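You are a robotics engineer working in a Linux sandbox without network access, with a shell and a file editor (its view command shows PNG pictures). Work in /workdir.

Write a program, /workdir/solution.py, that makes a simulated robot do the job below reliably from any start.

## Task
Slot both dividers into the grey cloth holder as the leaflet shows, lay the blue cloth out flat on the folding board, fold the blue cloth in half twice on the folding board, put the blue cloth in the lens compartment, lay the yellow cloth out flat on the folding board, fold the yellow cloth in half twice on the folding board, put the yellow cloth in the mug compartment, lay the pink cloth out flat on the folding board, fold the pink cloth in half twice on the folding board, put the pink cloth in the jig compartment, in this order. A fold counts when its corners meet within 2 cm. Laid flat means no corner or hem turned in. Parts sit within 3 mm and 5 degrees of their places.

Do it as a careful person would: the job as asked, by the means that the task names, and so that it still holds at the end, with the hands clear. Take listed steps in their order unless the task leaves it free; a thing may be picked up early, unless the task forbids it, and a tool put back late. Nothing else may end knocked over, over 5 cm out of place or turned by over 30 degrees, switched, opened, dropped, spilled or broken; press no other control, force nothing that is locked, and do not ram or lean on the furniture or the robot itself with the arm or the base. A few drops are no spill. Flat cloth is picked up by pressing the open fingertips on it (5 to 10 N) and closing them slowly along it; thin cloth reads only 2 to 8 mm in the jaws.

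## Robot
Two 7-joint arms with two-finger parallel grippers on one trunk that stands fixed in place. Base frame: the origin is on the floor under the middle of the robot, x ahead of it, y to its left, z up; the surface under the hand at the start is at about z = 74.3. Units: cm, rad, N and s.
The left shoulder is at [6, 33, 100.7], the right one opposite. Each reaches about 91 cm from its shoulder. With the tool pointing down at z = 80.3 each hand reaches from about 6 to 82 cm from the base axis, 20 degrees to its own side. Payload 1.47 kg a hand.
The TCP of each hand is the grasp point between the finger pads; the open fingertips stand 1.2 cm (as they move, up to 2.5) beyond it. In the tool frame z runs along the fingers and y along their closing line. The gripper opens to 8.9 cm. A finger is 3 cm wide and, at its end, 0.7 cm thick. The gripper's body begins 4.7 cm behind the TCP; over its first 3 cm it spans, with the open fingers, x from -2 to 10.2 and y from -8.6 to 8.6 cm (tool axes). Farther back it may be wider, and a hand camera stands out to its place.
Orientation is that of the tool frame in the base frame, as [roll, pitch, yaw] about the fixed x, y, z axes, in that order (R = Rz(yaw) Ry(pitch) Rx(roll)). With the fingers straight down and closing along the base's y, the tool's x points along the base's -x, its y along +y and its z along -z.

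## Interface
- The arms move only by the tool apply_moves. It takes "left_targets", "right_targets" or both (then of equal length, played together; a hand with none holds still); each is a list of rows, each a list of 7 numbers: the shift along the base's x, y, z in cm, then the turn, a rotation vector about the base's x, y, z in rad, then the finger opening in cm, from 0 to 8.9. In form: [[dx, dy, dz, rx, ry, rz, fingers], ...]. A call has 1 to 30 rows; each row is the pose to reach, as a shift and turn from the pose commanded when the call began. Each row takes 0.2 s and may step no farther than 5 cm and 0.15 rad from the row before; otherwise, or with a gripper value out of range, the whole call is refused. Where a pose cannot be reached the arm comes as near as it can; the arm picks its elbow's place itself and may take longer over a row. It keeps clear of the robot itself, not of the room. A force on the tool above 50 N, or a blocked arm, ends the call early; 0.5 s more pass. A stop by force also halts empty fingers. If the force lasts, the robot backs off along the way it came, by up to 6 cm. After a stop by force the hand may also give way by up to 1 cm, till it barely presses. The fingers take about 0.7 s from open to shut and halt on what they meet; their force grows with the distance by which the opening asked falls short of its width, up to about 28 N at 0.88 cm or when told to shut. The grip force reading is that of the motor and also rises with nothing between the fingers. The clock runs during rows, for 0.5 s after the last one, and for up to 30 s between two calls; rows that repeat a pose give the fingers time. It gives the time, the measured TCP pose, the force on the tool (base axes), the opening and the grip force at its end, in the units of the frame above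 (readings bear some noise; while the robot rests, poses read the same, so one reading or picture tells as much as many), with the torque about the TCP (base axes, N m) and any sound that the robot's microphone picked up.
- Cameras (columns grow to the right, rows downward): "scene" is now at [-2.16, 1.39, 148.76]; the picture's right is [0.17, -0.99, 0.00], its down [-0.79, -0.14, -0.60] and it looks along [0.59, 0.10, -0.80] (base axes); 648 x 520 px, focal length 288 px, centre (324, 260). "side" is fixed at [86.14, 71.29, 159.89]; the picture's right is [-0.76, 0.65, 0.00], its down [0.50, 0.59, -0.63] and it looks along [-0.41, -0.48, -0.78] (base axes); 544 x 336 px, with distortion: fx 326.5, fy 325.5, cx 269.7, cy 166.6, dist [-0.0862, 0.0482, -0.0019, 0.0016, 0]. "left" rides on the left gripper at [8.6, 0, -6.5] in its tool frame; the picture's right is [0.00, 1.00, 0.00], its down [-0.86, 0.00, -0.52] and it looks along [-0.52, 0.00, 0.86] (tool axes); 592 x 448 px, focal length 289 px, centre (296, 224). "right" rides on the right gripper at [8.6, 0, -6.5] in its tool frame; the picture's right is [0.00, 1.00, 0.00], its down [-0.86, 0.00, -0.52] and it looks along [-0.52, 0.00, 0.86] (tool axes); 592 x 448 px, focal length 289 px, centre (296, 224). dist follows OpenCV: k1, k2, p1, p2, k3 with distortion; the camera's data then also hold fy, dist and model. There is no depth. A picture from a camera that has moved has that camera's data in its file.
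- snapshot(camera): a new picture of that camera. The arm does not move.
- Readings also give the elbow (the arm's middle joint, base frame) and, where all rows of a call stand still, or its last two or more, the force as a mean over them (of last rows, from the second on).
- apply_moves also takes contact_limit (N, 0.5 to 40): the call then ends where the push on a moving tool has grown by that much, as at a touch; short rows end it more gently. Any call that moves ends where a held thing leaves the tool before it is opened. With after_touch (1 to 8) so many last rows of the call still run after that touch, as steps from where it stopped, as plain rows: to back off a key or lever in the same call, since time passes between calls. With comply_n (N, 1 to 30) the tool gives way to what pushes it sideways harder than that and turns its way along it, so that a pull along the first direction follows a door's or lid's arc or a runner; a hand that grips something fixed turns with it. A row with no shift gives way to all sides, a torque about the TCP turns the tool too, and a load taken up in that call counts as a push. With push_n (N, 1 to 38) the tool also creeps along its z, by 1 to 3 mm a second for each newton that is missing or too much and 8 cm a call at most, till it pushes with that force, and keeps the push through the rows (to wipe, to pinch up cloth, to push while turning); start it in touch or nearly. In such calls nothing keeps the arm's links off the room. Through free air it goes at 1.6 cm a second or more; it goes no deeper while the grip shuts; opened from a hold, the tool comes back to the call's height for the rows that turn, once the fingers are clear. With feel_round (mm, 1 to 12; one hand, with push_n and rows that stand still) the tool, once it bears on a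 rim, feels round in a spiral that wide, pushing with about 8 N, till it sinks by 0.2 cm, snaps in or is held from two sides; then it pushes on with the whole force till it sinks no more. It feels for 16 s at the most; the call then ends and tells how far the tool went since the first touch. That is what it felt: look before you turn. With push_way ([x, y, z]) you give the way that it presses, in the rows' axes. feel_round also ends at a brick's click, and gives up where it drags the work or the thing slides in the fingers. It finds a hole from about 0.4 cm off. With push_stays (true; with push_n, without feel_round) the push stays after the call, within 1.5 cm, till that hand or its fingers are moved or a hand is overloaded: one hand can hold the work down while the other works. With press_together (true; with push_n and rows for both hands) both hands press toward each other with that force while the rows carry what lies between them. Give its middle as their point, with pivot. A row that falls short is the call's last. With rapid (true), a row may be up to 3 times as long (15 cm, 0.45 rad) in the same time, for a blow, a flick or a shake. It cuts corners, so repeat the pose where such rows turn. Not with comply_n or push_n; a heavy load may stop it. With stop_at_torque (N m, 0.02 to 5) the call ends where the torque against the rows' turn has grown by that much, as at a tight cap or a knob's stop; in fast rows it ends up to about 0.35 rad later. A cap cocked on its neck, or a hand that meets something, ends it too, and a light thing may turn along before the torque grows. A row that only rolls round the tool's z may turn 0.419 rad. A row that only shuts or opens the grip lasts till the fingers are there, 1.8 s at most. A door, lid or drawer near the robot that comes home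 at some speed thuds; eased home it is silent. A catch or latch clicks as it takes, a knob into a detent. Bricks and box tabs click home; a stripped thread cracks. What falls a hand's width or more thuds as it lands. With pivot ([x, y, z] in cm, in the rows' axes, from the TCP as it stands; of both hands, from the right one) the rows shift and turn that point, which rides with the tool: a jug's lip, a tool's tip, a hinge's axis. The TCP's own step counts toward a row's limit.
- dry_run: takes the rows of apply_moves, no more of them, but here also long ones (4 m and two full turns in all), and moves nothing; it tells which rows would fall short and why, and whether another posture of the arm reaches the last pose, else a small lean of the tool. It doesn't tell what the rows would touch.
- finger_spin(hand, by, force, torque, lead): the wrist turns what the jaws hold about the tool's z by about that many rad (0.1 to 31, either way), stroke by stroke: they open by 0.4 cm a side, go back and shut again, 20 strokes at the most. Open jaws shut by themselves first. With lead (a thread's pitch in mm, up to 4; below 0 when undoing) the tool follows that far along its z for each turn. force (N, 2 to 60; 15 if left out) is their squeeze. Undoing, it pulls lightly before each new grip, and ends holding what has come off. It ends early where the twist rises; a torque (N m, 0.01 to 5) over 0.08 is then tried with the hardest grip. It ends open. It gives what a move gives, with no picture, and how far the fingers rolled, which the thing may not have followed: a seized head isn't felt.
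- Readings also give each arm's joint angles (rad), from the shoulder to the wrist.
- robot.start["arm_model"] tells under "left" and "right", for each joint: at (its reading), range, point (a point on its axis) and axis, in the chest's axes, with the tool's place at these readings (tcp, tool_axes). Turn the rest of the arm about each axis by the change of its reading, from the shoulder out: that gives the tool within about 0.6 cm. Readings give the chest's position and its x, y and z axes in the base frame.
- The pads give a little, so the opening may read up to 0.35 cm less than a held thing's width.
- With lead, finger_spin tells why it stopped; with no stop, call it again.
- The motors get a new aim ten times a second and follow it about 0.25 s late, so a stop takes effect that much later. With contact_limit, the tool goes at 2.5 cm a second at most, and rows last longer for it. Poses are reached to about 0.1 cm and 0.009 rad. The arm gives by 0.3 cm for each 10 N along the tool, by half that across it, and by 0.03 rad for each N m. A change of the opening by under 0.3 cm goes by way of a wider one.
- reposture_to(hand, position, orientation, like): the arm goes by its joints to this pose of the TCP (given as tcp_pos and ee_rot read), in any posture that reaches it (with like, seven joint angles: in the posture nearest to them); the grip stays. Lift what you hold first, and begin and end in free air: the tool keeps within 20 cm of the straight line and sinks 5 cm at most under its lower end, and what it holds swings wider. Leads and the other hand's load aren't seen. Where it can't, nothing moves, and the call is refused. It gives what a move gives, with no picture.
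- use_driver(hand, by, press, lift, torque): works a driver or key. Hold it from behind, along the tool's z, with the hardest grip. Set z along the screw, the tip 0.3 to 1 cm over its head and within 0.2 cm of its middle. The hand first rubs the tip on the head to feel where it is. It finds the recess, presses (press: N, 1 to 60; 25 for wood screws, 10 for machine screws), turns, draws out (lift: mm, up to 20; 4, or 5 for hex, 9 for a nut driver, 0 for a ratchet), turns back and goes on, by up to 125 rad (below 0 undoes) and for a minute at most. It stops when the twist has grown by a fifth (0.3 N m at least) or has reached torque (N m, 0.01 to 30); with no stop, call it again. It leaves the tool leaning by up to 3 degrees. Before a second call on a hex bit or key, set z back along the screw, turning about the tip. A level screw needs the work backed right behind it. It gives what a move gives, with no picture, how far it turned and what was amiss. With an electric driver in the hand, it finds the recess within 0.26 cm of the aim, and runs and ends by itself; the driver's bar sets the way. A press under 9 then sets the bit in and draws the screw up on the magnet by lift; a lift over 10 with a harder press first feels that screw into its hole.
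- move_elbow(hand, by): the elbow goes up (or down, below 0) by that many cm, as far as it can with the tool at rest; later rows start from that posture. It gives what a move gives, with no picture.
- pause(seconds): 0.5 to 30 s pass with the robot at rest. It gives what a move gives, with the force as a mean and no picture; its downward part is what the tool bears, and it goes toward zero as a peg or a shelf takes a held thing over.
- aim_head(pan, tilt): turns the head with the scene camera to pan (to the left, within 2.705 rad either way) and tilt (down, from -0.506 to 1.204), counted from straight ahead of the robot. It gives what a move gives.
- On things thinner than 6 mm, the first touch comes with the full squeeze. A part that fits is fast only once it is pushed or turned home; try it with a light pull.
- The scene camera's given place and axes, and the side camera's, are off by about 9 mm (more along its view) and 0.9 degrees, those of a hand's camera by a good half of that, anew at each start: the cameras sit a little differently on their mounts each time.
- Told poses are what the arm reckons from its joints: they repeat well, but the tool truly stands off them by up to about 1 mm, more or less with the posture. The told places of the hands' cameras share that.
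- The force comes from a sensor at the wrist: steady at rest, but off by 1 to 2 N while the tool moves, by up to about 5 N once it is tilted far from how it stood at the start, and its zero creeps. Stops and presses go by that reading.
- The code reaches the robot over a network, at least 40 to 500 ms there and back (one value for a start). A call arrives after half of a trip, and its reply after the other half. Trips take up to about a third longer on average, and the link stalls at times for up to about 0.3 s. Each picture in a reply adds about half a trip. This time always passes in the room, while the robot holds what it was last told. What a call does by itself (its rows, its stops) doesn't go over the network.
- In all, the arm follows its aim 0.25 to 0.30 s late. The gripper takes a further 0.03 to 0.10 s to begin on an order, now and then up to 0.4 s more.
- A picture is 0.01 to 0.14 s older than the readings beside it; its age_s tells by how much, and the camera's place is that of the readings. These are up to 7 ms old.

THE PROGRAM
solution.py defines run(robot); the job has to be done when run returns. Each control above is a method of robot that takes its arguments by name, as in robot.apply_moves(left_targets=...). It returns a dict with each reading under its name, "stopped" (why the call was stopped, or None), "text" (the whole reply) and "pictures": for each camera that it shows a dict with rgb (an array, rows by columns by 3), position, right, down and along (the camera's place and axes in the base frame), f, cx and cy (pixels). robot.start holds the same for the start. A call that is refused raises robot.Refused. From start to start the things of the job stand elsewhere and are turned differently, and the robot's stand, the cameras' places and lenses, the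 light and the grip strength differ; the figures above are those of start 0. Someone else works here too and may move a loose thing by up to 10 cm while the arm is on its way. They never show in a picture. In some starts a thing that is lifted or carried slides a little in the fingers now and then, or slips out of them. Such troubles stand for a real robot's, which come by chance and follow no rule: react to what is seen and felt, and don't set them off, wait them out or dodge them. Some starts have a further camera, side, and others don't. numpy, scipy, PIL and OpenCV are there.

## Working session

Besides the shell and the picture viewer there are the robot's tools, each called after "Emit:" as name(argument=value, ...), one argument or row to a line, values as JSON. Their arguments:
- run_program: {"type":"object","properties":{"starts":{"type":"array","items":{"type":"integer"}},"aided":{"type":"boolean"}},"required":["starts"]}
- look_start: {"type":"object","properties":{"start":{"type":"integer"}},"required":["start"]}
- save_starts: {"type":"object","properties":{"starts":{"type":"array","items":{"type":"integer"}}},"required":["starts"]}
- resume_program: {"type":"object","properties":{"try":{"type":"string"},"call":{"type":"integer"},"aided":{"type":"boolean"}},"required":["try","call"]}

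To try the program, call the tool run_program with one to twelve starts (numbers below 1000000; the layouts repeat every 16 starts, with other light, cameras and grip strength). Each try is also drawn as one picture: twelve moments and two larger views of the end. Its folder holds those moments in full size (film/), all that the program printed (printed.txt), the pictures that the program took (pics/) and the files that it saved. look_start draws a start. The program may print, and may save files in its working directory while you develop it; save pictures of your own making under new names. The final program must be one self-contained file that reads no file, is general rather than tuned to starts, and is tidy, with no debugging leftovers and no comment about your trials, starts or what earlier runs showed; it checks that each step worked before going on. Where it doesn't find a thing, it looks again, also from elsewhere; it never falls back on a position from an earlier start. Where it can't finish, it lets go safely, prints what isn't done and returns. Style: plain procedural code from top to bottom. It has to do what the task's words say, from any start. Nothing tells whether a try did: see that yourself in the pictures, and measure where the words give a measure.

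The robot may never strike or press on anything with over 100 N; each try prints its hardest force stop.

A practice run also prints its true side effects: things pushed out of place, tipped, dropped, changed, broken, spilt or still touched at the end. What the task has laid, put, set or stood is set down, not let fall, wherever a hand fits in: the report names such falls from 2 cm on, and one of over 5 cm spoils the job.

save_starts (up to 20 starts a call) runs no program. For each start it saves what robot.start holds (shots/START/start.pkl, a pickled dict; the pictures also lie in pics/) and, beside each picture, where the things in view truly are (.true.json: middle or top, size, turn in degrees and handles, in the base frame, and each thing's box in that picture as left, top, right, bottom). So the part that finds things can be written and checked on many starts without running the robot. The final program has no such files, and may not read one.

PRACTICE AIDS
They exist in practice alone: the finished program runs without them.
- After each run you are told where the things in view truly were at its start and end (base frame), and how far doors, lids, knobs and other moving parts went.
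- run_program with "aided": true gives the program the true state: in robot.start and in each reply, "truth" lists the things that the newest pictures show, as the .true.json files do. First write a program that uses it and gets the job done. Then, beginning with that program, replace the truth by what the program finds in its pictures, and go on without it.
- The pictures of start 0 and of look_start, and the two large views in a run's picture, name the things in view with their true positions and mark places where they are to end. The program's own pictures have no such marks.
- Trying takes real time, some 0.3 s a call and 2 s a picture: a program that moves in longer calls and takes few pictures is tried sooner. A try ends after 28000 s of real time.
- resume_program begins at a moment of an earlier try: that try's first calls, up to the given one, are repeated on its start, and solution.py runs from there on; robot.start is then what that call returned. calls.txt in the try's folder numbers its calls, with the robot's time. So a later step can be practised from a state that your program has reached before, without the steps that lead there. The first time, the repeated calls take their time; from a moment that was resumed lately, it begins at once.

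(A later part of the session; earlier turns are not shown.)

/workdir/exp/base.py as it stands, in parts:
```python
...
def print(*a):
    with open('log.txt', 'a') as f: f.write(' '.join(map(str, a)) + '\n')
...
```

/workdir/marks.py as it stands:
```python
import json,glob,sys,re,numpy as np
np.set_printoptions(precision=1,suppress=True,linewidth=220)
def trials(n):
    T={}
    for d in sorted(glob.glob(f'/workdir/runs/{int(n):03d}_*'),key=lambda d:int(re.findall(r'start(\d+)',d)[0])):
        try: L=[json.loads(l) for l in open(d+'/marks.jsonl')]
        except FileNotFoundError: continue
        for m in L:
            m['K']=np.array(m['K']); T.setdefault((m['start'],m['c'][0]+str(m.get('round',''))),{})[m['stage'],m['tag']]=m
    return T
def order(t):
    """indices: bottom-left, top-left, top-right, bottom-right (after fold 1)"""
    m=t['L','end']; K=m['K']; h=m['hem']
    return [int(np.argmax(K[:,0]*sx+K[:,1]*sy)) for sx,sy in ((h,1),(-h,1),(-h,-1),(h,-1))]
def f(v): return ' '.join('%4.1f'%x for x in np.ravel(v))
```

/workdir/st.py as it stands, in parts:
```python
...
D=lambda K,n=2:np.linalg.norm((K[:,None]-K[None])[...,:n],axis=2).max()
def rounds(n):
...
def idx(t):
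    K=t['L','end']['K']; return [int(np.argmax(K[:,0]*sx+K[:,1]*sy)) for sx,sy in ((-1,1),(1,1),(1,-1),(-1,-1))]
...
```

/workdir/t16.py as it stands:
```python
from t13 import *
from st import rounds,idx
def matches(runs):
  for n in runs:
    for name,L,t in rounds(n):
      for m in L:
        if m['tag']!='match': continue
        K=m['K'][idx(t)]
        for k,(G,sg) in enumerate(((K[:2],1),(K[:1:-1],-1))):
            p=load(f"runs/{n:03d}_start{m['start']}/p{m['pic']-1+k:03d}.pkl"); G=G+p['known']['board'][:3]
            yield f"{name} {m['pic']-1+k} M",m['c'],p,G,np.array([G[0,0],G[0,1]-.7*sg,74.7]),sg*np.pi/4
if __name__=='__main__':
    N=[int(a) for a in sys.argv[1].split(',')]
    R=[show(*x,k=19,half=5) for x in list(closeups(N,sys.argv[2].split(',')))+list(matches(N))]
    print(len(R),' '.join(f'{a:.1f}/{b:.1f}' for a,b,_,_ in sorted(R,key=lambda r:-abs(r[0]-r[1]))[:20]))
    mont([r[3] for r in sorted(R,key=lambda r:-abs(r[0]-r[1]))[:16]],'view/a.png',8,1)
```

```bash
cd /workdir && cat > d31.py <<'EOF'
from st import *
R=[]
for n in sys.argv[1].split(','):
  for name,L,t in rounds(n):
    if ('F2','end') not in t or ('L','end') not in t: continue
    i=idx(t); r=t['F2','ready']['K'][i]; sg=1
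    if r[0,0]<r[3,0]: i=i[::-1]; sg=-1
    M=np.array([1,-sg,1]); s=name+' D%4.1f'%D(t['F2','end']['K'])
    g=lambda a:'%4.1f%5.1f%5.1f'%tuple(a)
    H=np.array(t['F2','pinched']['hands']['left'][:3]); s+=' r '+g((r[2]-H)*M)+','+g((r[3]-H)*M)
    for k in ('pinched','apex','held'):
        m=t['F2',k]; H=np.array(m['hands']['left'][:3]); K=m['K'][i]
        s+=' |'+g((K[2]-H)*M)+','+g((K[3]-H)*M)
    K=t['F2','end']['K'][i]; s+=' |'+g((K[2]-H)*M)+','+g((K[3]-H)*M)
    R.append((np.linalg.norm((K[2]-K[3])[:2]),s+' %.2f'%m['hands']['left'][3]))
for _,s in sorted(R): print(s)
EOF
python3 d31.py 54; cat fe.py; python3 t16.py 54 S
```

```text
215y0 D 1.3 r 22.7  5.2 -0.5,22.1  5.6 -0.5 |-1.7  5.5  1.8,-2.6  4.6  1.8 |-0.0  5.5  2.2,-0.1  5.0  2.6 | 2.0  5.3  1.3, 2.0  4.7  1.9 | 2.5  5.3 -1.0, 2.6  5.2 -0.9 0.36
217p0 D 1.4 r -2.0  5.8 -1.0,-2.7  5.8 -2.2 |-1.8  5.7  1.4,-2.7  5.7  1.0 | 0.5  5.7  2.4,-0.1  5.9  2.4 | 2.7  5.2  1.4, 2.5  5.5  1.8 | 3.8  5.5 -1.3, 3.8  5.8 -0.8 0.28
214b0 D 1.0 r 22.3  5.9 -0.4,22.6  5.8 -0.5 |-1.6  5.4  1.8,-3.0  4.8 -0.0 |-0.2  5.5  2.3,-2.1  5.1  1.5 | 1.5  5.5  2.0, 0.2  5.4  2.2 | 3.0  5.8 -1.1, 2.5  5.7 -0.4 0.28
219b0 D 1.1 r 22.2  4.9 -0.3,22.7  4.9  0.3 |-1.6  5.2  1.0,-2.4  5.5  0.2 | 1.0  5.4  1.6,-1.7  5.6  1.4 | 1.9  5.2  0.7, 1.9  5.6  0.9 | 2.3  5.5 -1.1, 2.2  5.9 -0.6 0.29
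223y0 D 0.7 r -1.9  5.8 -1.3,-2.4  5.7 -2.3 |-2.2  5.7  1.5,-2.8  5.4  0.9 |-0.1  5.8  2.5,-1.0  5.6  2.4 | 2.1  5.6  1.9, 1.1  5.7  2.5 | 3.6  5.6 -1.4, 3.3  5.9 -0.8 0.28
223b0 D 0.9 r -2.1  5.6 -0.8,-2.8  5.9 -2.0 |-1.4  5.7  1.5,-2.5  5.7  1.4 | 0.4  5.8  2.0, 0.3  5.8  2.2 | 2.5  5.4  1.3, 2.3  5.7  1.9 | 3.5  5.2 -1.4, 3.4  5.7 -0.8 0.28
213y0 D 1.2 r 23.4  3.9  0.2,23.9  4.5  0.2 |-1.5  5.1  0.1,-1.8  4.9  0.1 |-1.0  5.2  1.1,-1.0  5.0  1.1 | 0.7  5.5  1.4, 0.8  5.0  1.5 | 2.7  5.3 -0.4, 2.2  5.0 -0.8 0.27
217b1 D 1.7 r 22.9  4.6 -0.3,21.8  4.0 -0.5 |-0.6  5.6  2.1,-2.8  5.7  1.1 | 0.9  5.6  1.9,-2.5  5.2  2.3 | 1.7  5.7  1.2, 0.4  5.4  3.2 | 3.6  5.1 -1.1, 3.3  5.6 -0.8 0.28
221y1 D 1.4 r -2.9  5.2 -0.2,-3.3  5.7 -2.1 |-0.4  5.4  1.9,-2.3  5.4  1.0 | 2.3  4.6  1.5,-0.8  5.6  1.9 | 3.1  4.1 -0.2, 1.2  5.7  1.7 | 3.4  5.5 -2.0, 2.9  5.8 -1.3 0.23
210b1 D 0.8 r 22.9  5.4 -0.7,22.8  5.5 -0.8 |-1.2  5.8  1.6,-2.8  3.5 -0.1 |-0.3  5.9  2.0,-2.1  3.8  1.6 | 1.8  5.8  1.5,-0.8  4.1  2.3 | 3.6  5.7 -1.6, 3.7  5.1 -0.8 0.32
215b0 D 0.9 r -2.4  4.9 -1.0,-2.7  5.7 -2.0 |-1.2  5.1  2.1,-2.7  5.3  0.8 | 1.4  4.9  2.2,-1.5  5.6  2.1 | 2.6  4.8  1.1, 1.2  5.6  2.3 | 3.5  5.0 -1.2, 3.3  5.6 -0.2 0.29
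213p0 D 1.3 r -1.1  5.9 -0.8,-2.2  5.4 -1.7 |-1.0  5.7  0.3,-2.0  5.2  1.2 |-0.1  5.8  0.8,-0.1  5.2  2.1 | 1.2  5.6  0.7, 1.2  5.1  2.1 | 2.5  5.4 -1.4, 2.8  4.8 -1.3 0.27
221p0 D 1.2 r -2.5  5.5 -2.5,-1.9  5.7 -3.8 |-1.4  5.2  1.2,-2.0  4.5 -2.5 |-0.3  5.3  1.6,-2.3  5.0 -1.3 | 1.3  5.2  1.1,-2.4  5.1  0.1 | 3.3  4.8 -1.4, 2.7  5.1 -0.4 0.29
222b0 D 1.5 r -2.1  5.4 -1.1,-2.6  5.9 -2.2 |-2.2  5.3  1.5,-3.0  5.6  0.7 |-0.1  5.5  2.6,-2.1  5.6  2.0 | 2.0  5.3  1.9, 1.1  6.0  2.3 | 3.8  5.2 -1.2, 3.3  5.9 -0.4 0.29
214y0 D 0.8 r -2.8  5.6 -1.6,-2.9  5.8 -2.5 |-2.0  5.6  1.9,-2.6  5.6  1.2 | 0.8  5.5  2.9, 0.1  5.8  2.5 | 2.7  5.2  1.9, 2.2  5.7  1.9 | 3.9  5.2 -1.2, 3.3  5.8 -0.8 0.25
223p1 D 0.9 r -0.9  5.9 -0.6,-2.2  4.9 -1.3 |-0.8  5.8  0.9,-1.7  4.8  1.4 |-0.1  5.8  1.2,-0.4  4.8  2.2 | 1.4  5.7  0.9, 1.6  4.8  1.8 | 2.6  5.8 -1.2, 3.0  5.0 -1.1 0.28
210b2 D 1.2 r -1.9  4.6 -0.9,-2.9  5.5 -2.0 |-0.1  4.4  1.9,-1.8  5.4  1.4 | 1.3  4.6  1.3, 0.2  5.5  2.3 | 1.7  4.6  0.4, 1.5  5.4  1.7 | 2.5  4.5 -1.7, 2.6  5.4 -1.7 0.29
214p1 D 1.4 r -2.3  5.3 -0.8,-3.1  6.0 -1.0 |-2.2  5.2  1.7,-2.7  5.6  0.6 |-0.1  5.4  2.6,-2.1  5.6  1.9 | 2.4  5.2  1.7,-1.0  5.4  3.0 | 3.9  5.1 -1.1, 3.4  5.9 -0.8 0.28
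209b0 D 1.1 r -3.2  5.5 -1.6,-2.7  5.8 -2.7 |-2.6  5.1  2.1,-3.7  4.7  0.2 |-1.0  5.2  3.0,-1.9  5.5  1.8 | 1.6  5.2  2.8, 0.1  5.7  2.4 | 3.9  5.3 -1.1, 3.1  6.0 -0.4 0.29
222y0 D 1.6 r -2.3  4.8 -0.9,-3.0  5.7 -1.4 |-1.8  5.0  1.7,-3.0  5.4  0.7 |-0.3  5.0  2.3,-2.1  5.4  2.2 | 1.5  5.0  1.8, 1.4  5.7  2.2 | 3.7  4.6 -1.4, 3.4  5.8 -1.1 0.29
219y0 D 1.3 r 22.9  5.1 -0.2,23.0  5.5 -0.4 |-1.4  4.4 -0.4,-2.7  5.4  0.1 |-1.5  4.5  0.2,-2.3  5.3  1.9 | 0.3  5.1  0.3, 1.3  5.8  1.1 | 1.5  5.2 -0.7, 2.6  5.9 -0.6 0.29
215p0 D 1.7 r -3.5  5.1 -1.6,-2.9  5.8 -1.9 |-2.9  5.0  1.9,-3.4  5.0  0.5 |-0.4  5.4  3.4,-1.2  5.9  2.1 | 2.4  5.3  2.7, 1.7  5.9  1.9 | 4.4  5.2 -1.0, 3.3  6.0 -0.7 0.25
217y0 D 1.4 r -1.9  5.0 -0.9,-2.8  5.3 -1.2 |-1.5  4.5 -0.1,-2.2  5.2  1.0 |-1.8  4.1  1.0,-1.7  5.2  1.8 |-1.0  4.0  1.8,-0.5  5.0  2.5 | 2.6  4.0 -0.7, 2.7  5.4 -0.8 0.32
221b0 D 1.4 r 22.9  4.4 -0.3,22.9  4.6 -1.2 |-0.2  4.8  2.7,-2.0  5.0 -0.8 | 0.3  5.3  2.1,-2.4  4.9  0.2 | 1.7  5.2  1.5,-1.3  5.4  1.1 | 3.3  5.1 -1.6, 1.9  5.4 -0.6 0.29
219p1 D 2.6 r 23.4  5.2  0.2,23.6  5.1  0.2 |-1.6  4.5 -0.6,-2.6  4.4 -0.6 |-1.7  4.5  0.3,-3.0  4.3  0.2 |-1.2  4.5  1.2,-1.6  4.6  1.9 | 3.6  4.9 -1.3, 2.1  5.3 -0.9 0.33
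213b0 D 1.6 r 22.5  6.2 -0.3,23.1  5.3 -0.2 |-1.4  4.5 -0.2,-2.5  4.7  0.5 |-1.6  4.4  0.4,-2.3  4.4  1.7 |-1.1  4.4  1.2,-1.2  4.2  2.7 | 3.6  4.9 -1.4, 2.1  5.4 -0.6 0.32
209y0 D 1.7 r 23.4  4.5 -0.2,23.5  4.6 -0.6 | 0.2  4.8  0.4,-1.7  5.5  0.4 | 0.6  4.8  0.4, 1.0  5.3  0.9 | 0.5  4.7  0.5, 1.2  5.2  0.8 | 2.8  4.3 -1.3, 2.0  5.8 -1.3 0.29
222p2 D 1.7 r -1.3  4.8 -0.2,-2.5  5.8 -1.2 |-0.7  4.8  0.3,-2.7  4.2 -1.1 |-0.2  4.8  0.6,-2.4  4.1  1.9 | 0.8  4.7  0.4, 1.1  5.3  2.0 | 1.5  4.7 -1.1, 2.3  6.2 -0.1 0.31
217b0 D 2.4 r -2.6  5.6 -2.6,-1.8  5.6 -3.1 |-2.6  5.1  2.7,-2.8  5.0  0.3 |-0.9  5.1  3.7,-1.1  5.5  1.8 | 2.1  5.0  3.1, 1.1  5.5  1.8 | 4.5  5.3 -1.4, 2.7  5.9 -0.9 0.28
219p0 D 2.0 r -2.9  4.4 -0.9,-3.0  5.4 -2.0 |-1.8  4.0  2.2,-3.6  4.4  0.0 |-0.4  4.0  2.8,-3.2  3.6  2.0 | 1.9  3.9  2.3, 1.7  5.0  2.7 | 4.4  4.1 -0.5, 3.1  5.6 -0.0 0.33
212b0 D 2.9 r -3.0  4.3 -1.6,-2.9  5.8 -1.9 |-2.3  4.3  2.6,-3.1  5.3  0.8 |-0.6  4.3  3.3,-0.6  5.5  2.6 | 2.1  4.2  2.8, 2.7  5.5  1.5 | 5.1  3.6 -0.9, 4.1  5.4 -1.1 0.23
222p1 D 3.1 r -1.7  5.5 -0.7,-1.9  5.3 -1.5 | 0.1  5.0 -0.6,-1.9  4.9  1.1 |-1.0  5.0 -0.5,-1.4  4.9  2.0 |-1.4  4.7  0.6, 0.3  5.0  2.3 |-0.1  5.3 -0.5, 2.4  5.7 -0.6 0.29
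212b1 D 2.6 r 23.0  5.6  0.1,23.5  5.7 -0.3 |-1.5  3.7 -0.2,-2.4  4.8 -0.3 |-0.9  4.1  0.5,-1.9  5.1  0.6 |-0.8  3.9  1.1,-1.7  4.9  1.7 | 4.1  3.8 -1.6, 2.0  5.3 -1.1 0.33
209y1 D 3.6 r 23.7  5.8 -0.4,23.5  5.6 -0.5 | 0.9  4.3 -0.4,-2.5  5.1  0.2 |-0.2  4.5 -1.4,-1.2  5.5  1.6 |-0.6  4.3 -1.0, 0.1  5.2  2.2 | 0.1  4.0 -0.6, 3.1  6.0 -1.0 0.29
208b0 D12.8 r 22.5  5.2 -0.3,23.3  5.6 -0.6 |-0.6  5.0 -0.7,-0.9  5.2 -3.4 |-1.9  4.3 -1.9,-6.0  6.7 -9.5 |-2.6  4.2 -0.8,-9.9  7.0 -1.6 |-1.1  5.0  0.0,-9.8  6.9 -1.6 0.25
from lc import *
from st import rounds,idx,D
# fe.py N,N stage keys : contrast view of the packet at the end of a stage
ims=[]
for n in sys.argv[1].split(','):
  for name,L,t in rounds(n):
    if (sys.argv[2],'end') not in t: continue
    m=t[sys.argv[2],'end']
    try: p=load(f"runs/{int(n):03d}_start{m['start']}/p{m['pic']:03d}.pkl")
    except Exception: continue
    key=[m['V'].get(k) for k in sys.argv[3:]]
    ims.append((str(key),ctile(p,m['c'],8.5,'%s %.1f %s'%(name,D(m['K']),' '.join(map(str,key))),10)))
mont([i for _,i in sorted(ims,key=lambda a:a[0])],'view/a.png',9,1)
153 4.1/0.1 2.9/0.1 2.7/0.1 2.0/0.1 1.7/0.1 1.5/0.1 1.4/0.1 1.4/0.1 1.4/0.1 1.6/2.6 1.3/0.3 1.0/0.0 1.7/0.7 2.7/1.7 1.0/0.0 1.3/0.3 2.1/1.2 2.4/1.5 1.3/0.4 0.9/0.1
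```

View /workdir/view/a.png

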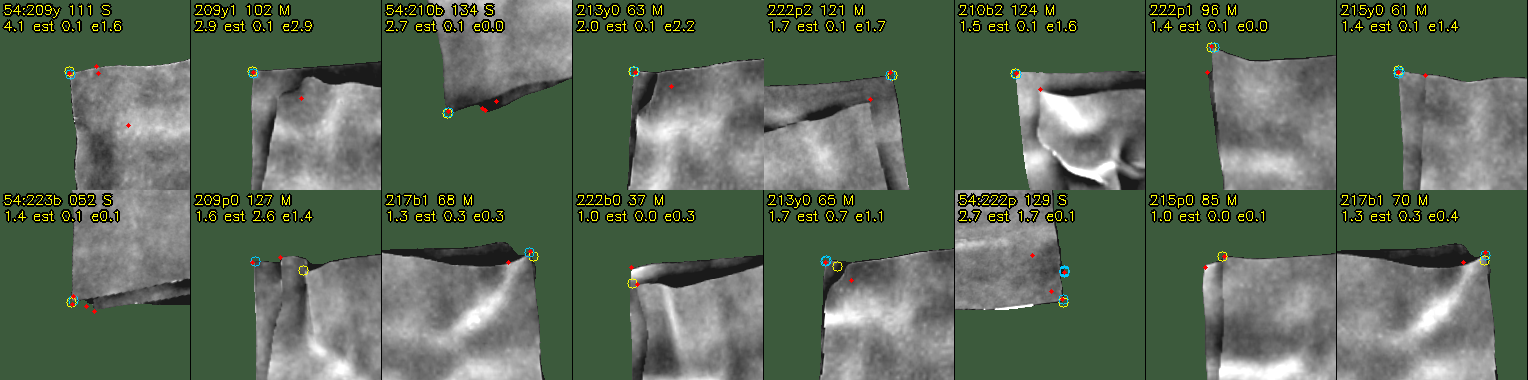

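```bash
cd /workdir && cat > d32.py <<'EOF'
from st import *
X={'F2':[],'S':[]}; names=[]
for n in sys.argv[1].split(','):
  for name,L,t in rounds(n):
    if ('S','end') not in t or ('L','end') not in t or ('S','out') not in t: continue
    i=idx(t); r=t['F2','ready']['K'][i]; sg=1
    if r[0,0]<r[3,0]: i=i[::-1]; sg=-1
    off=lambda K,u,v:np.c_[(K[i]-K[i][0])[:,:2]@np.array([u,v]).T,K[i][:,2]]
    h=np.array(t['S','held']['hands']['right'][:2]); h2=np.array(t['S','out']['hands']['right'][:2]); v=np.round((h2-h)/np.linalg.norm(h2-h)); u=sg*np.array([-v[1],v[0]])
    if D(t['F2','end']['K'])>2: continue
    X['F2'].append(off(t['F2','end']['K'],(1,0),(0,-sg))); X['S'].append(off(t['S','end']['K'],u,v)); names.append(name)
    if len(sys.argv)>2:
        g=lambda K:' '.join('%4.1f/%3.1f'%((k[:2]-h)@v,k[2]) for k in K[i])
        hp=np.array(t['S','pinched']['hands']['right'][:3])
        print(name,'%+d'%sg,'|',' '.join('%3.1f'%np.linalg.norm((k-hp)[[0,2]]) for k in t['S','pinched']['K'][i]),*['| '+g(t['S',k]['K']) for k in('held','pinned','out','end')],'D %.1f'%D(t['S','end']['K']),t['S','held']['hands']['right'][3])
for k in X:
    A=np.array(X[k]); print(k,len(A),A.mean(0).round(2).tolist(),(A-A.mean(1,keepdims=True)).std(0).round(2).tolist())
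    print(' raw',np.sort([round(D(a),1) for a in A])[::-1][:20]); B=A-A.mean(0); print(' unbiased',np.sort([round(D(a),1) for a in B])[::-1][:20])
EOF
python3 d32.py 54 v; python3 d32.py 48,50,51;  python3 d32.py 52
```

```text
209b0 +1 | 2.2 2.6 3.0 3.8 |  0.8/2.7  0.8/3.2  0.8/3.5  0.9/4.4 |  2.8/2.0  2.6/3.1  2.5/3.2  2.0/3.8 |  3.6/0.2  3.9/0.6  3.8/1.1  3.9/1.6 |  3.6/0.2  3.9/0.6  3.8/0.9  4.0/1.4 D 0.5 0.44
209y0 -1 | 1.2 2.9 1.9 3.6 |  0.5/2.4  0.7/4.0  0.3/2.8  0.8/4.7 |  2.5/2.1  2.1/3.7  1.6/2.5  2.3/4.0 |  4.8/0.2  3.9/0.7  2.2/0.7  4.0/0.8 |  4.9/0.2  4.0/0.6  2.2/0.6  4.0/0.7 D 2.7 0.52
210b2 +1 | 1.0 0.1 0.9 2.6 |  0.5/1.9  0.1/1.2  0.2/2.2  0.6/3.5 |  1.8/0.6  0.5/0.8  1.7/0.8  2.5/1.8 |  1.3/0.2  0.4/0.4  1.0/0.3  2.9/0.6 |  1.1/0.2  0.3/0.3  0.9/0.2  2.9/0.2 D 2.7 0.4
213b0 -1 | 1.7 3.1 2.8 3.5 |  0.6/2.7  0.9/4.1  0.7/3.7  0.8/4.5 |  2.1/3.4  2.1/3.9  2.0/3.7  1.8/3.9 |  3.9/0.5  4.1/0.5  3.4/0.6  3.5/1.2 |  3.9/0.5  4.1/0.5  3.4/0.5  3.5/1.1 D 1.5 0.48
213y0 -1 | 2.7 2.1 2.3 2.2 |  0.9/3.3  0.6/2.7  0.7/2.9  0.5/3.0 |  2.5/2.6  2.2/2.2  1.7/2.4  1.8/2.3 |  3.7/1.1  3.0/0.7  2.9/1.2  2.5/1.1 |  3.8/0.9  3.0/0.6  2.8/1.1  2.5/1.0 D 1.8 0.44
213p0 +1 | 2.2 2.2 1.9 1.7 |  0.7/2.9  0.6/3.0  0.4/2.7  0.1/2.5 |  2.5/1.4  2.3/1.6  2.3/1.7  1.9/1.6 |  2.7/0.2  2.6/0.4  2.6/0.6  2.1/0.7 |  2.7/0.2  2.6/0.4  2.5/0.6  2.0/0.7 D 0.9 0.48
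214b0 -1 | 2.1 2.4 2.9 3.4 |  0.7/3.1  0.6/3.2  0.8/4.0  0.8/4.5 |  2.4/3.0  2.1/2.5  2.5/3.6  2.0/4.2 |  3.7/0.2  2.9/1.1  3.8/0.8  3.8/1.4 |  3.7/0.2  2.9/0.8  3.8/0.7  3.8/1.2 D 1.6 0.45
214y0 +1 | 2.0 2.8 2.8 3.9 |  0.6/3.0  0.8/3.9  0.7/3.8  0.8/4.8 |  2.3/1.9  2.6/3.5  2.5/3.4  2.6/4.0 |  4.6/0.2  4.1/0.8  3.8/1.4  4.2/1.8 |  4.8/0.2  4.2/0.5  3.9/0.8  4.3/1.2 D 1.1 0.45
214p1 +1 | 2.3 2.5 2.1 3.6 |  0.7/3.2  0.7/3.5  0.6/3.0  0.8/4.3 |  2.7/1.6  2.6/1.9  2.5/1.9  3.5/2.9 |  3.1/0.2  3.1/0.8  2.7/0.7  4.0/0.9 |  3.0/0.2  3.0/0.8  2.7/0.6  4.0/0.8 D 1.4 0.47
215b0 +1 | 2.2 2.3 2.3 3.5 |  0.8/3.0  0.6/3.0  0.6/2.9  0.9/4.2 |  2.4/1.9  2.2/1.9  2.2/1.9  2.6/3.5 |  2.9/0.2  2.6/0.7  2.6/0.8  3.8/1.4 |  2.9/0.2  2.6/0.7  2.4/0.7  3.8/1.4 D 1.3 0.44
215y0 -1 | 2.3 2.2 2.8 3.1 |  0.8/3.5  0.4/3.5  0.7/4.0  0.7/4.2 |  2.6/1.9  2.3/1.9  2.4/2.2  2.5/2.6 |  3.1/0.2  2.7/0.5  2.9/0.8  3.2/1.1 |  3.2/0.2  2.7/0.3  3.0/0.7  3.3/0.8 D 1.5 0.44
215p0 +1 | 1.9 2.8 2.7 3.9 |  0.6/2.6  0.7/3.5  0.9/3.4  0.9/4.7 |  2.1/1.6  2.5/1.8  2.5/1.9  2.6/3.6 |  2.4/0.8  2.9/0.5  2.7/0.9  4.1/1.2 |  2.4/0.8  2.8/0.3  2.7/0.9  4.1/1.1 D 2.1 0.44
217b1 -1 | 0.9 1.6 2.0 3.3 |  0.3/1.8  0.4/2.4  0.4/2.9  0.6/4.1 |  2.3/1.3  1.9/2.1  1.6/2.3  2.4/3.5 |  2.3/0.2  2.4/0.7  2.3/0.9  3.4/0.8 |  2.3/0.2  2.4/0.7  2.3/0.8  3.4/0.8 D 1.8 0.49
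217y0 +1 | 1.8 2.9 2.0 4.4 |  0.6/2.9  0.9/4.0  0.5/3.1  1.3/5.4 |  2.6/2.8  2.6/3.4  1.5/3.0  3.1/5.2 |  3.8/0.2  4.0/0.6  2.6/1.6  5.0/1.3 |  3.9/0.2  4.1/0.5  2.9/1.2  5.2/0.6 D 2.4 0.49
217p0 +1 | 2.4 1.5 2.7 3.8 |  0.8/3.4  0.5/2.4  0.7/3.5  0.8/4.6 |  3.0/1.6  2.0/1.1  2.8/1.9  2.9/3.5 |  3.4/0.2  2.2/0.5  3.1/0.6  4.2/1.0 |  3.2/0.2  2.1/0.5  3.0/0.5  4.2/0.9 D 2.1 0.49
219b0 -1 | 1.7 1.5 2.0 2.8 |  0.7/2.8  0.3/2.6  0.4/3.2  0.5/4.0 |  1.8/2.5  1.6/1.5  1.8/2.7  1.7/3.3 |  3.0/0.7  1.8/0.4  2.6/0.7  2.8/1.3 |  3.1/0.7  1.9/0.4  2.6/0.6  2.9/1.0 D 1.3 0.44
219y0 -1 | 2.1 2.7 2.0 3.4 |  0.7/3.0  0.8/3.6  0.4/2.8  0.7/4.2 |  2.3/1.5  2.3/2.1  1.5/1.9  2.5/2.8 |  2.8/0.5  3.0/0.4  2.1/1.2  3.6/1.2 |  2.7/0.5  3.0/0.4  2.1/0.9  3.6/0.7 D 1.9 0.56
221b0 -1 | 1.7 2.3 1.8 2.4 |  0.7/2.8  0.7/3.3  0.6/2.9  0.5/3.4 |  2.5/1.4  2.0/1.3  1.7/1.7  1.5/2.4 |  2.9/0.1  2.5/0.3  2.4/0.9  2.5/1.3 |  2.8/0.1  2.4/0.3  2.4/0.8  2.6/1.1 D 1.0 0.44
221y1 +1 | 1.7 2.5 2.7 3.5 |  0.6/2.4  0.7/3.3  0.6/3.5  0.8/4.2 |  2.6/2.1  2.9/2.7  2.8/2.9  2.6/3.7 |  3.5/0.1  3.7/0.2  3.7/0.4  4.0/1.2 |  3.5/0.1  3.7/0.2  3.7/0.4  4.0/1.0 D 1.1 0.44
221p0 +1 | 1.8 2.3 1.9 3.2 |  0.5/3.1  0.5/3.5  0.4/3.2  0.7/4.3 |  2.8/1.9  2.7/2.4  2.0/2.6  2.3/3.9 |  3.2/0.1  3.3/0.4  2.5/1.4  3.6/1.9 |  3.1/0.1  3.2/0.4  2.5/1.1  3.7/1.5 D 2.0 0.44
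222b0 +1 | 2.3 1.6 2.1 3.2 |  0.8/3.2  0.6/2.5  0.7/3.0  0.8/4.1 |  2.4/2.2  2.2/1.4  2.1/1.7  2.6/3.2 |  3.3/0.9  2.4/0.8  2.4/0.8  3.5/1.8 |  3.3/0.8  2.4/0.7  2.3/0.7  3.5/1.6 D 1.7 0.44
222y0 +1 | 2.4 1.8 1.7 3.7 |  0.8/3.3  0.5/2.7  0.8/2.5  0.9/4.5 |  2.5/2.2  2.2/1.6  1.9/1.7  2.5/3.6 |  3.4/0.4  2.5/0.4  2.2/0.4  3.7/0.7 |  3.4/0.3  2.6/0.3  2.2/0.4  3.7/0.7 D 1.7 0.44
222p2 +1 | 1.9 0.8 0.4 1.7 |  0.3/3.1  0.1/2.1  0.0/1.6 -0.5/2.9 |  2.4/1.4  1.8/0.8  0.6/1.1  0.6/2.2 |  3.0/0.9  1.9/1.4  1.0/2.0  0.7/3.2 |  3.0/0.7  2.0/1.0  1.2/1.7  3.4/1.7 D 2.7 0.47
223b0 +1 | 2.5 2.4 2.2 3.3 |  0.9/3.3  0.7/3.1  0.6/2.9  0.5/3.9 |  2.6/1.7  2.4/1.4  1.9/1.9  2.2/3.3 |  3.2/0.3  2.5/0.4  2.2/0.7  3.3/1.2 |  3.2/0.3  2.5/0.4  2.1/0.5  3.3/0.9 D 1.4 0.44
223y0 +1 | 2.0 3.0 3.3 4.2 |  0.6/2.8  0.9/3.7  0.9/4.1  0.9/5.0 |  2.4/2.4  2.6/3.1  2.5/3.6  2.4/4.2 |  3.8/0.2  3.6/0.7  3.9/1.2  4.2/1.5 |  3.9/0.2  3.6/0.5  3.9/0.9  4.4/1.4 D 0.7 0.4
223p1 +1 | 2.3 2.4 2.8 2.7 |  0.8/2.8  0.6/3.1  0.7/3.3 -0.2/3.3 |  2.8/0.8  2.8/0.8  2.4/2.1  2.1/2.2 |  3.0/0.2  2.9/0.3  2.8/1.4  2.4/1.6 |  3.0/0.2  2.9/0.4  2.9/1.0  2.5/1.2 D 0.8 0.44
F2 26 [[0.0, 0.0, 0.24], [-0.02, -0.11, 0.34], [0.3, -0.34, 0.59], [0.01, 0.16, 1.03]] [[0.39, 0.32, 0.18], [0.38, 0.35, 0.16], [0.46, 0.32, 0.19], [0.34, 0.34, 0.25]]
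 raw [1.7 1.7 1.7 1.7 1.6 1.6 1.5 1.4 1.4 1.4 1.4 1.4 1.3 1.3 1.3 1.2 1.2 1.2 1.1 1.1]
 unbiased [1.7 1.6 1.5 1.5 1.4 1.4 1.4 1.4 1.3 1.3 1.3 1.3 1.2 1.2 1.1 1.1 1.1 1.1 1.  1. ]
S 26 [[0.0, 0.0, 0.35], [0.13, -0.36, 0.51], [0.26, -0.54, 0.76], [-0.1, 0.31, 1.04]] [[0.45, 0.37, 0.2], [0.43, 0.35, 0.15], [0.5, 0.43, 0.18], [0.41, 0.52, 0.21]]
 raw [2.7 2.7 2.7 2.4 2.1 2.1 2.  1.9 1.8 1.8 1.7 1.7 1.6 1.5 1.5 1.4 1.4 1.3 1.3 1.1]
 unbiased [2.3 2.2 2.1 2.1 1.9 1.8 1.7 1.7 1.6 1.5 1.5 1.5 1.4 1.4 1.3 1.2 1.1 1.  1.  0.9]
F2 31 [[0.0, 0.0, 0.15], [0.09, -0.01, 0.37], [0.32, 0.07, 0.48], [-0.21, -0.01, 1.12]] [[0.33, 0.3, 0.14], [0.32, 0.25, 0.1], [0.39, 0.32, 0.15], [0.35, 0.25, 0.24]]
 raw [1.8 1.7 1.7 1.6 1.6 1.5 1.5 1.3 1.3 1.3 1.2 1.2 1.2 1.1 1.1 1.1 1.1 1.  1.  1. ]
 unbiased [1.7 1.6 1.5 1.4 1.4 1.3 1.3 1.3 1.3 1.3 1.2 1.2 1.1 1.1 1.  1.  1.  1.  1.  1. ]
S 31 [[0.0, 0.0, 0.26], [0.18, -0.11, 0.46], [0.46, 0.13, 0.58], [-0.17, 0.34, 1.17]] [[0.35, 0.53, 0.12], [0.32, 0.31, 0.12], [0.4, 0.47, 0.15], [0.37, 0.4, 0.25]]
 raw [3.  2.7 2.2 1.9 1.8 1.7 1.7 1.6 1.6 1.5 1.5 1.4 1.4 1.3 1.3 1.3 1.2 1.2 1.2 1.1]
 unbiased [2.7 2.4 1.6 1.6 1.6 1.6 1.5 1.5 1.5 1.5 1.4 1.4 1.3 1.3 1.2 1.1 1.1 1.1 1.1 1.1]
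F2 8 [[0.0, 0.0, 0.21], [-0.27, 0.29, 0.4], [-0.24, -0.39, 0.61], [-0.72, 0.35, 1.11]] [[0.16, 0.14, 0.2], [0.36, 0.26, 0.13], [0.61, 0.25, 0.18], [0.33, 0.24, 0.26]]
 raw [2.  1.7 1.4 1.4 1.3 1.2 1.  0.9]
 unbiased [2.2 1.3 1.2 1.  0.8 0.7 0.7 0.7]
S 8 [[0.0, 0.0, 0.29], [-0.06, 0.06, 0.49], [-0.05, -0.4, 0.74], [-0.59, 0.38, 1.1]] [[0.31, 0.51, 0.16], [0.41, 0.23, 0.16], [0.69, 0.36, 0.23], [0.41, 0.35, 0.21]]
 raw [2.2 1.9 1.8 1.6 1.5 1.3 1.1 1. ]
 unbiased [2.4 1.4 1.3 1.2 1.2 1.1 0.9 0.5]
```

```bash
cd /workdir; ls runs | sed 's/_start.*//' | uniq -c | tr '\n' ' '; ls exp
```

```text
      1 002       1 003       1 004       1 005       6 006      12 009      12 010       7 011       6 012       6 013       9 014       8 015       6 016      12 017      12 018       1 019       1 020       1 021       1 022       1 023       1 024       1 025       1 026       1 027       1 028       1 029       1 030       1 031       1 032       1 033       1 034       1 035      12 036       1 037      12 038      12 039      12 040       2 041      12 042       1 043       1 044      12 045      12 046       3 047      12 048      10 049      12 050      12 051      12 052       1 053      12 054 base.py
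c1.py
c2.py
c3.py
dbg.py
e1.py
e10.py
e11.py
e12.py
e13.py
e14.py
e15.py
e16.py
e17.py
e18.py
e19.py
e2.py
e20.py
e21.py
e22.py
e23.py
e24.py
e25.py
e26.py
e27.py
e28.py
e3.py
e4.py
e5.py
e6.py
e7.py
e8.py
e9.py
known.py
nodiv.py
once.py
q.py
sol042.py
v.py
```

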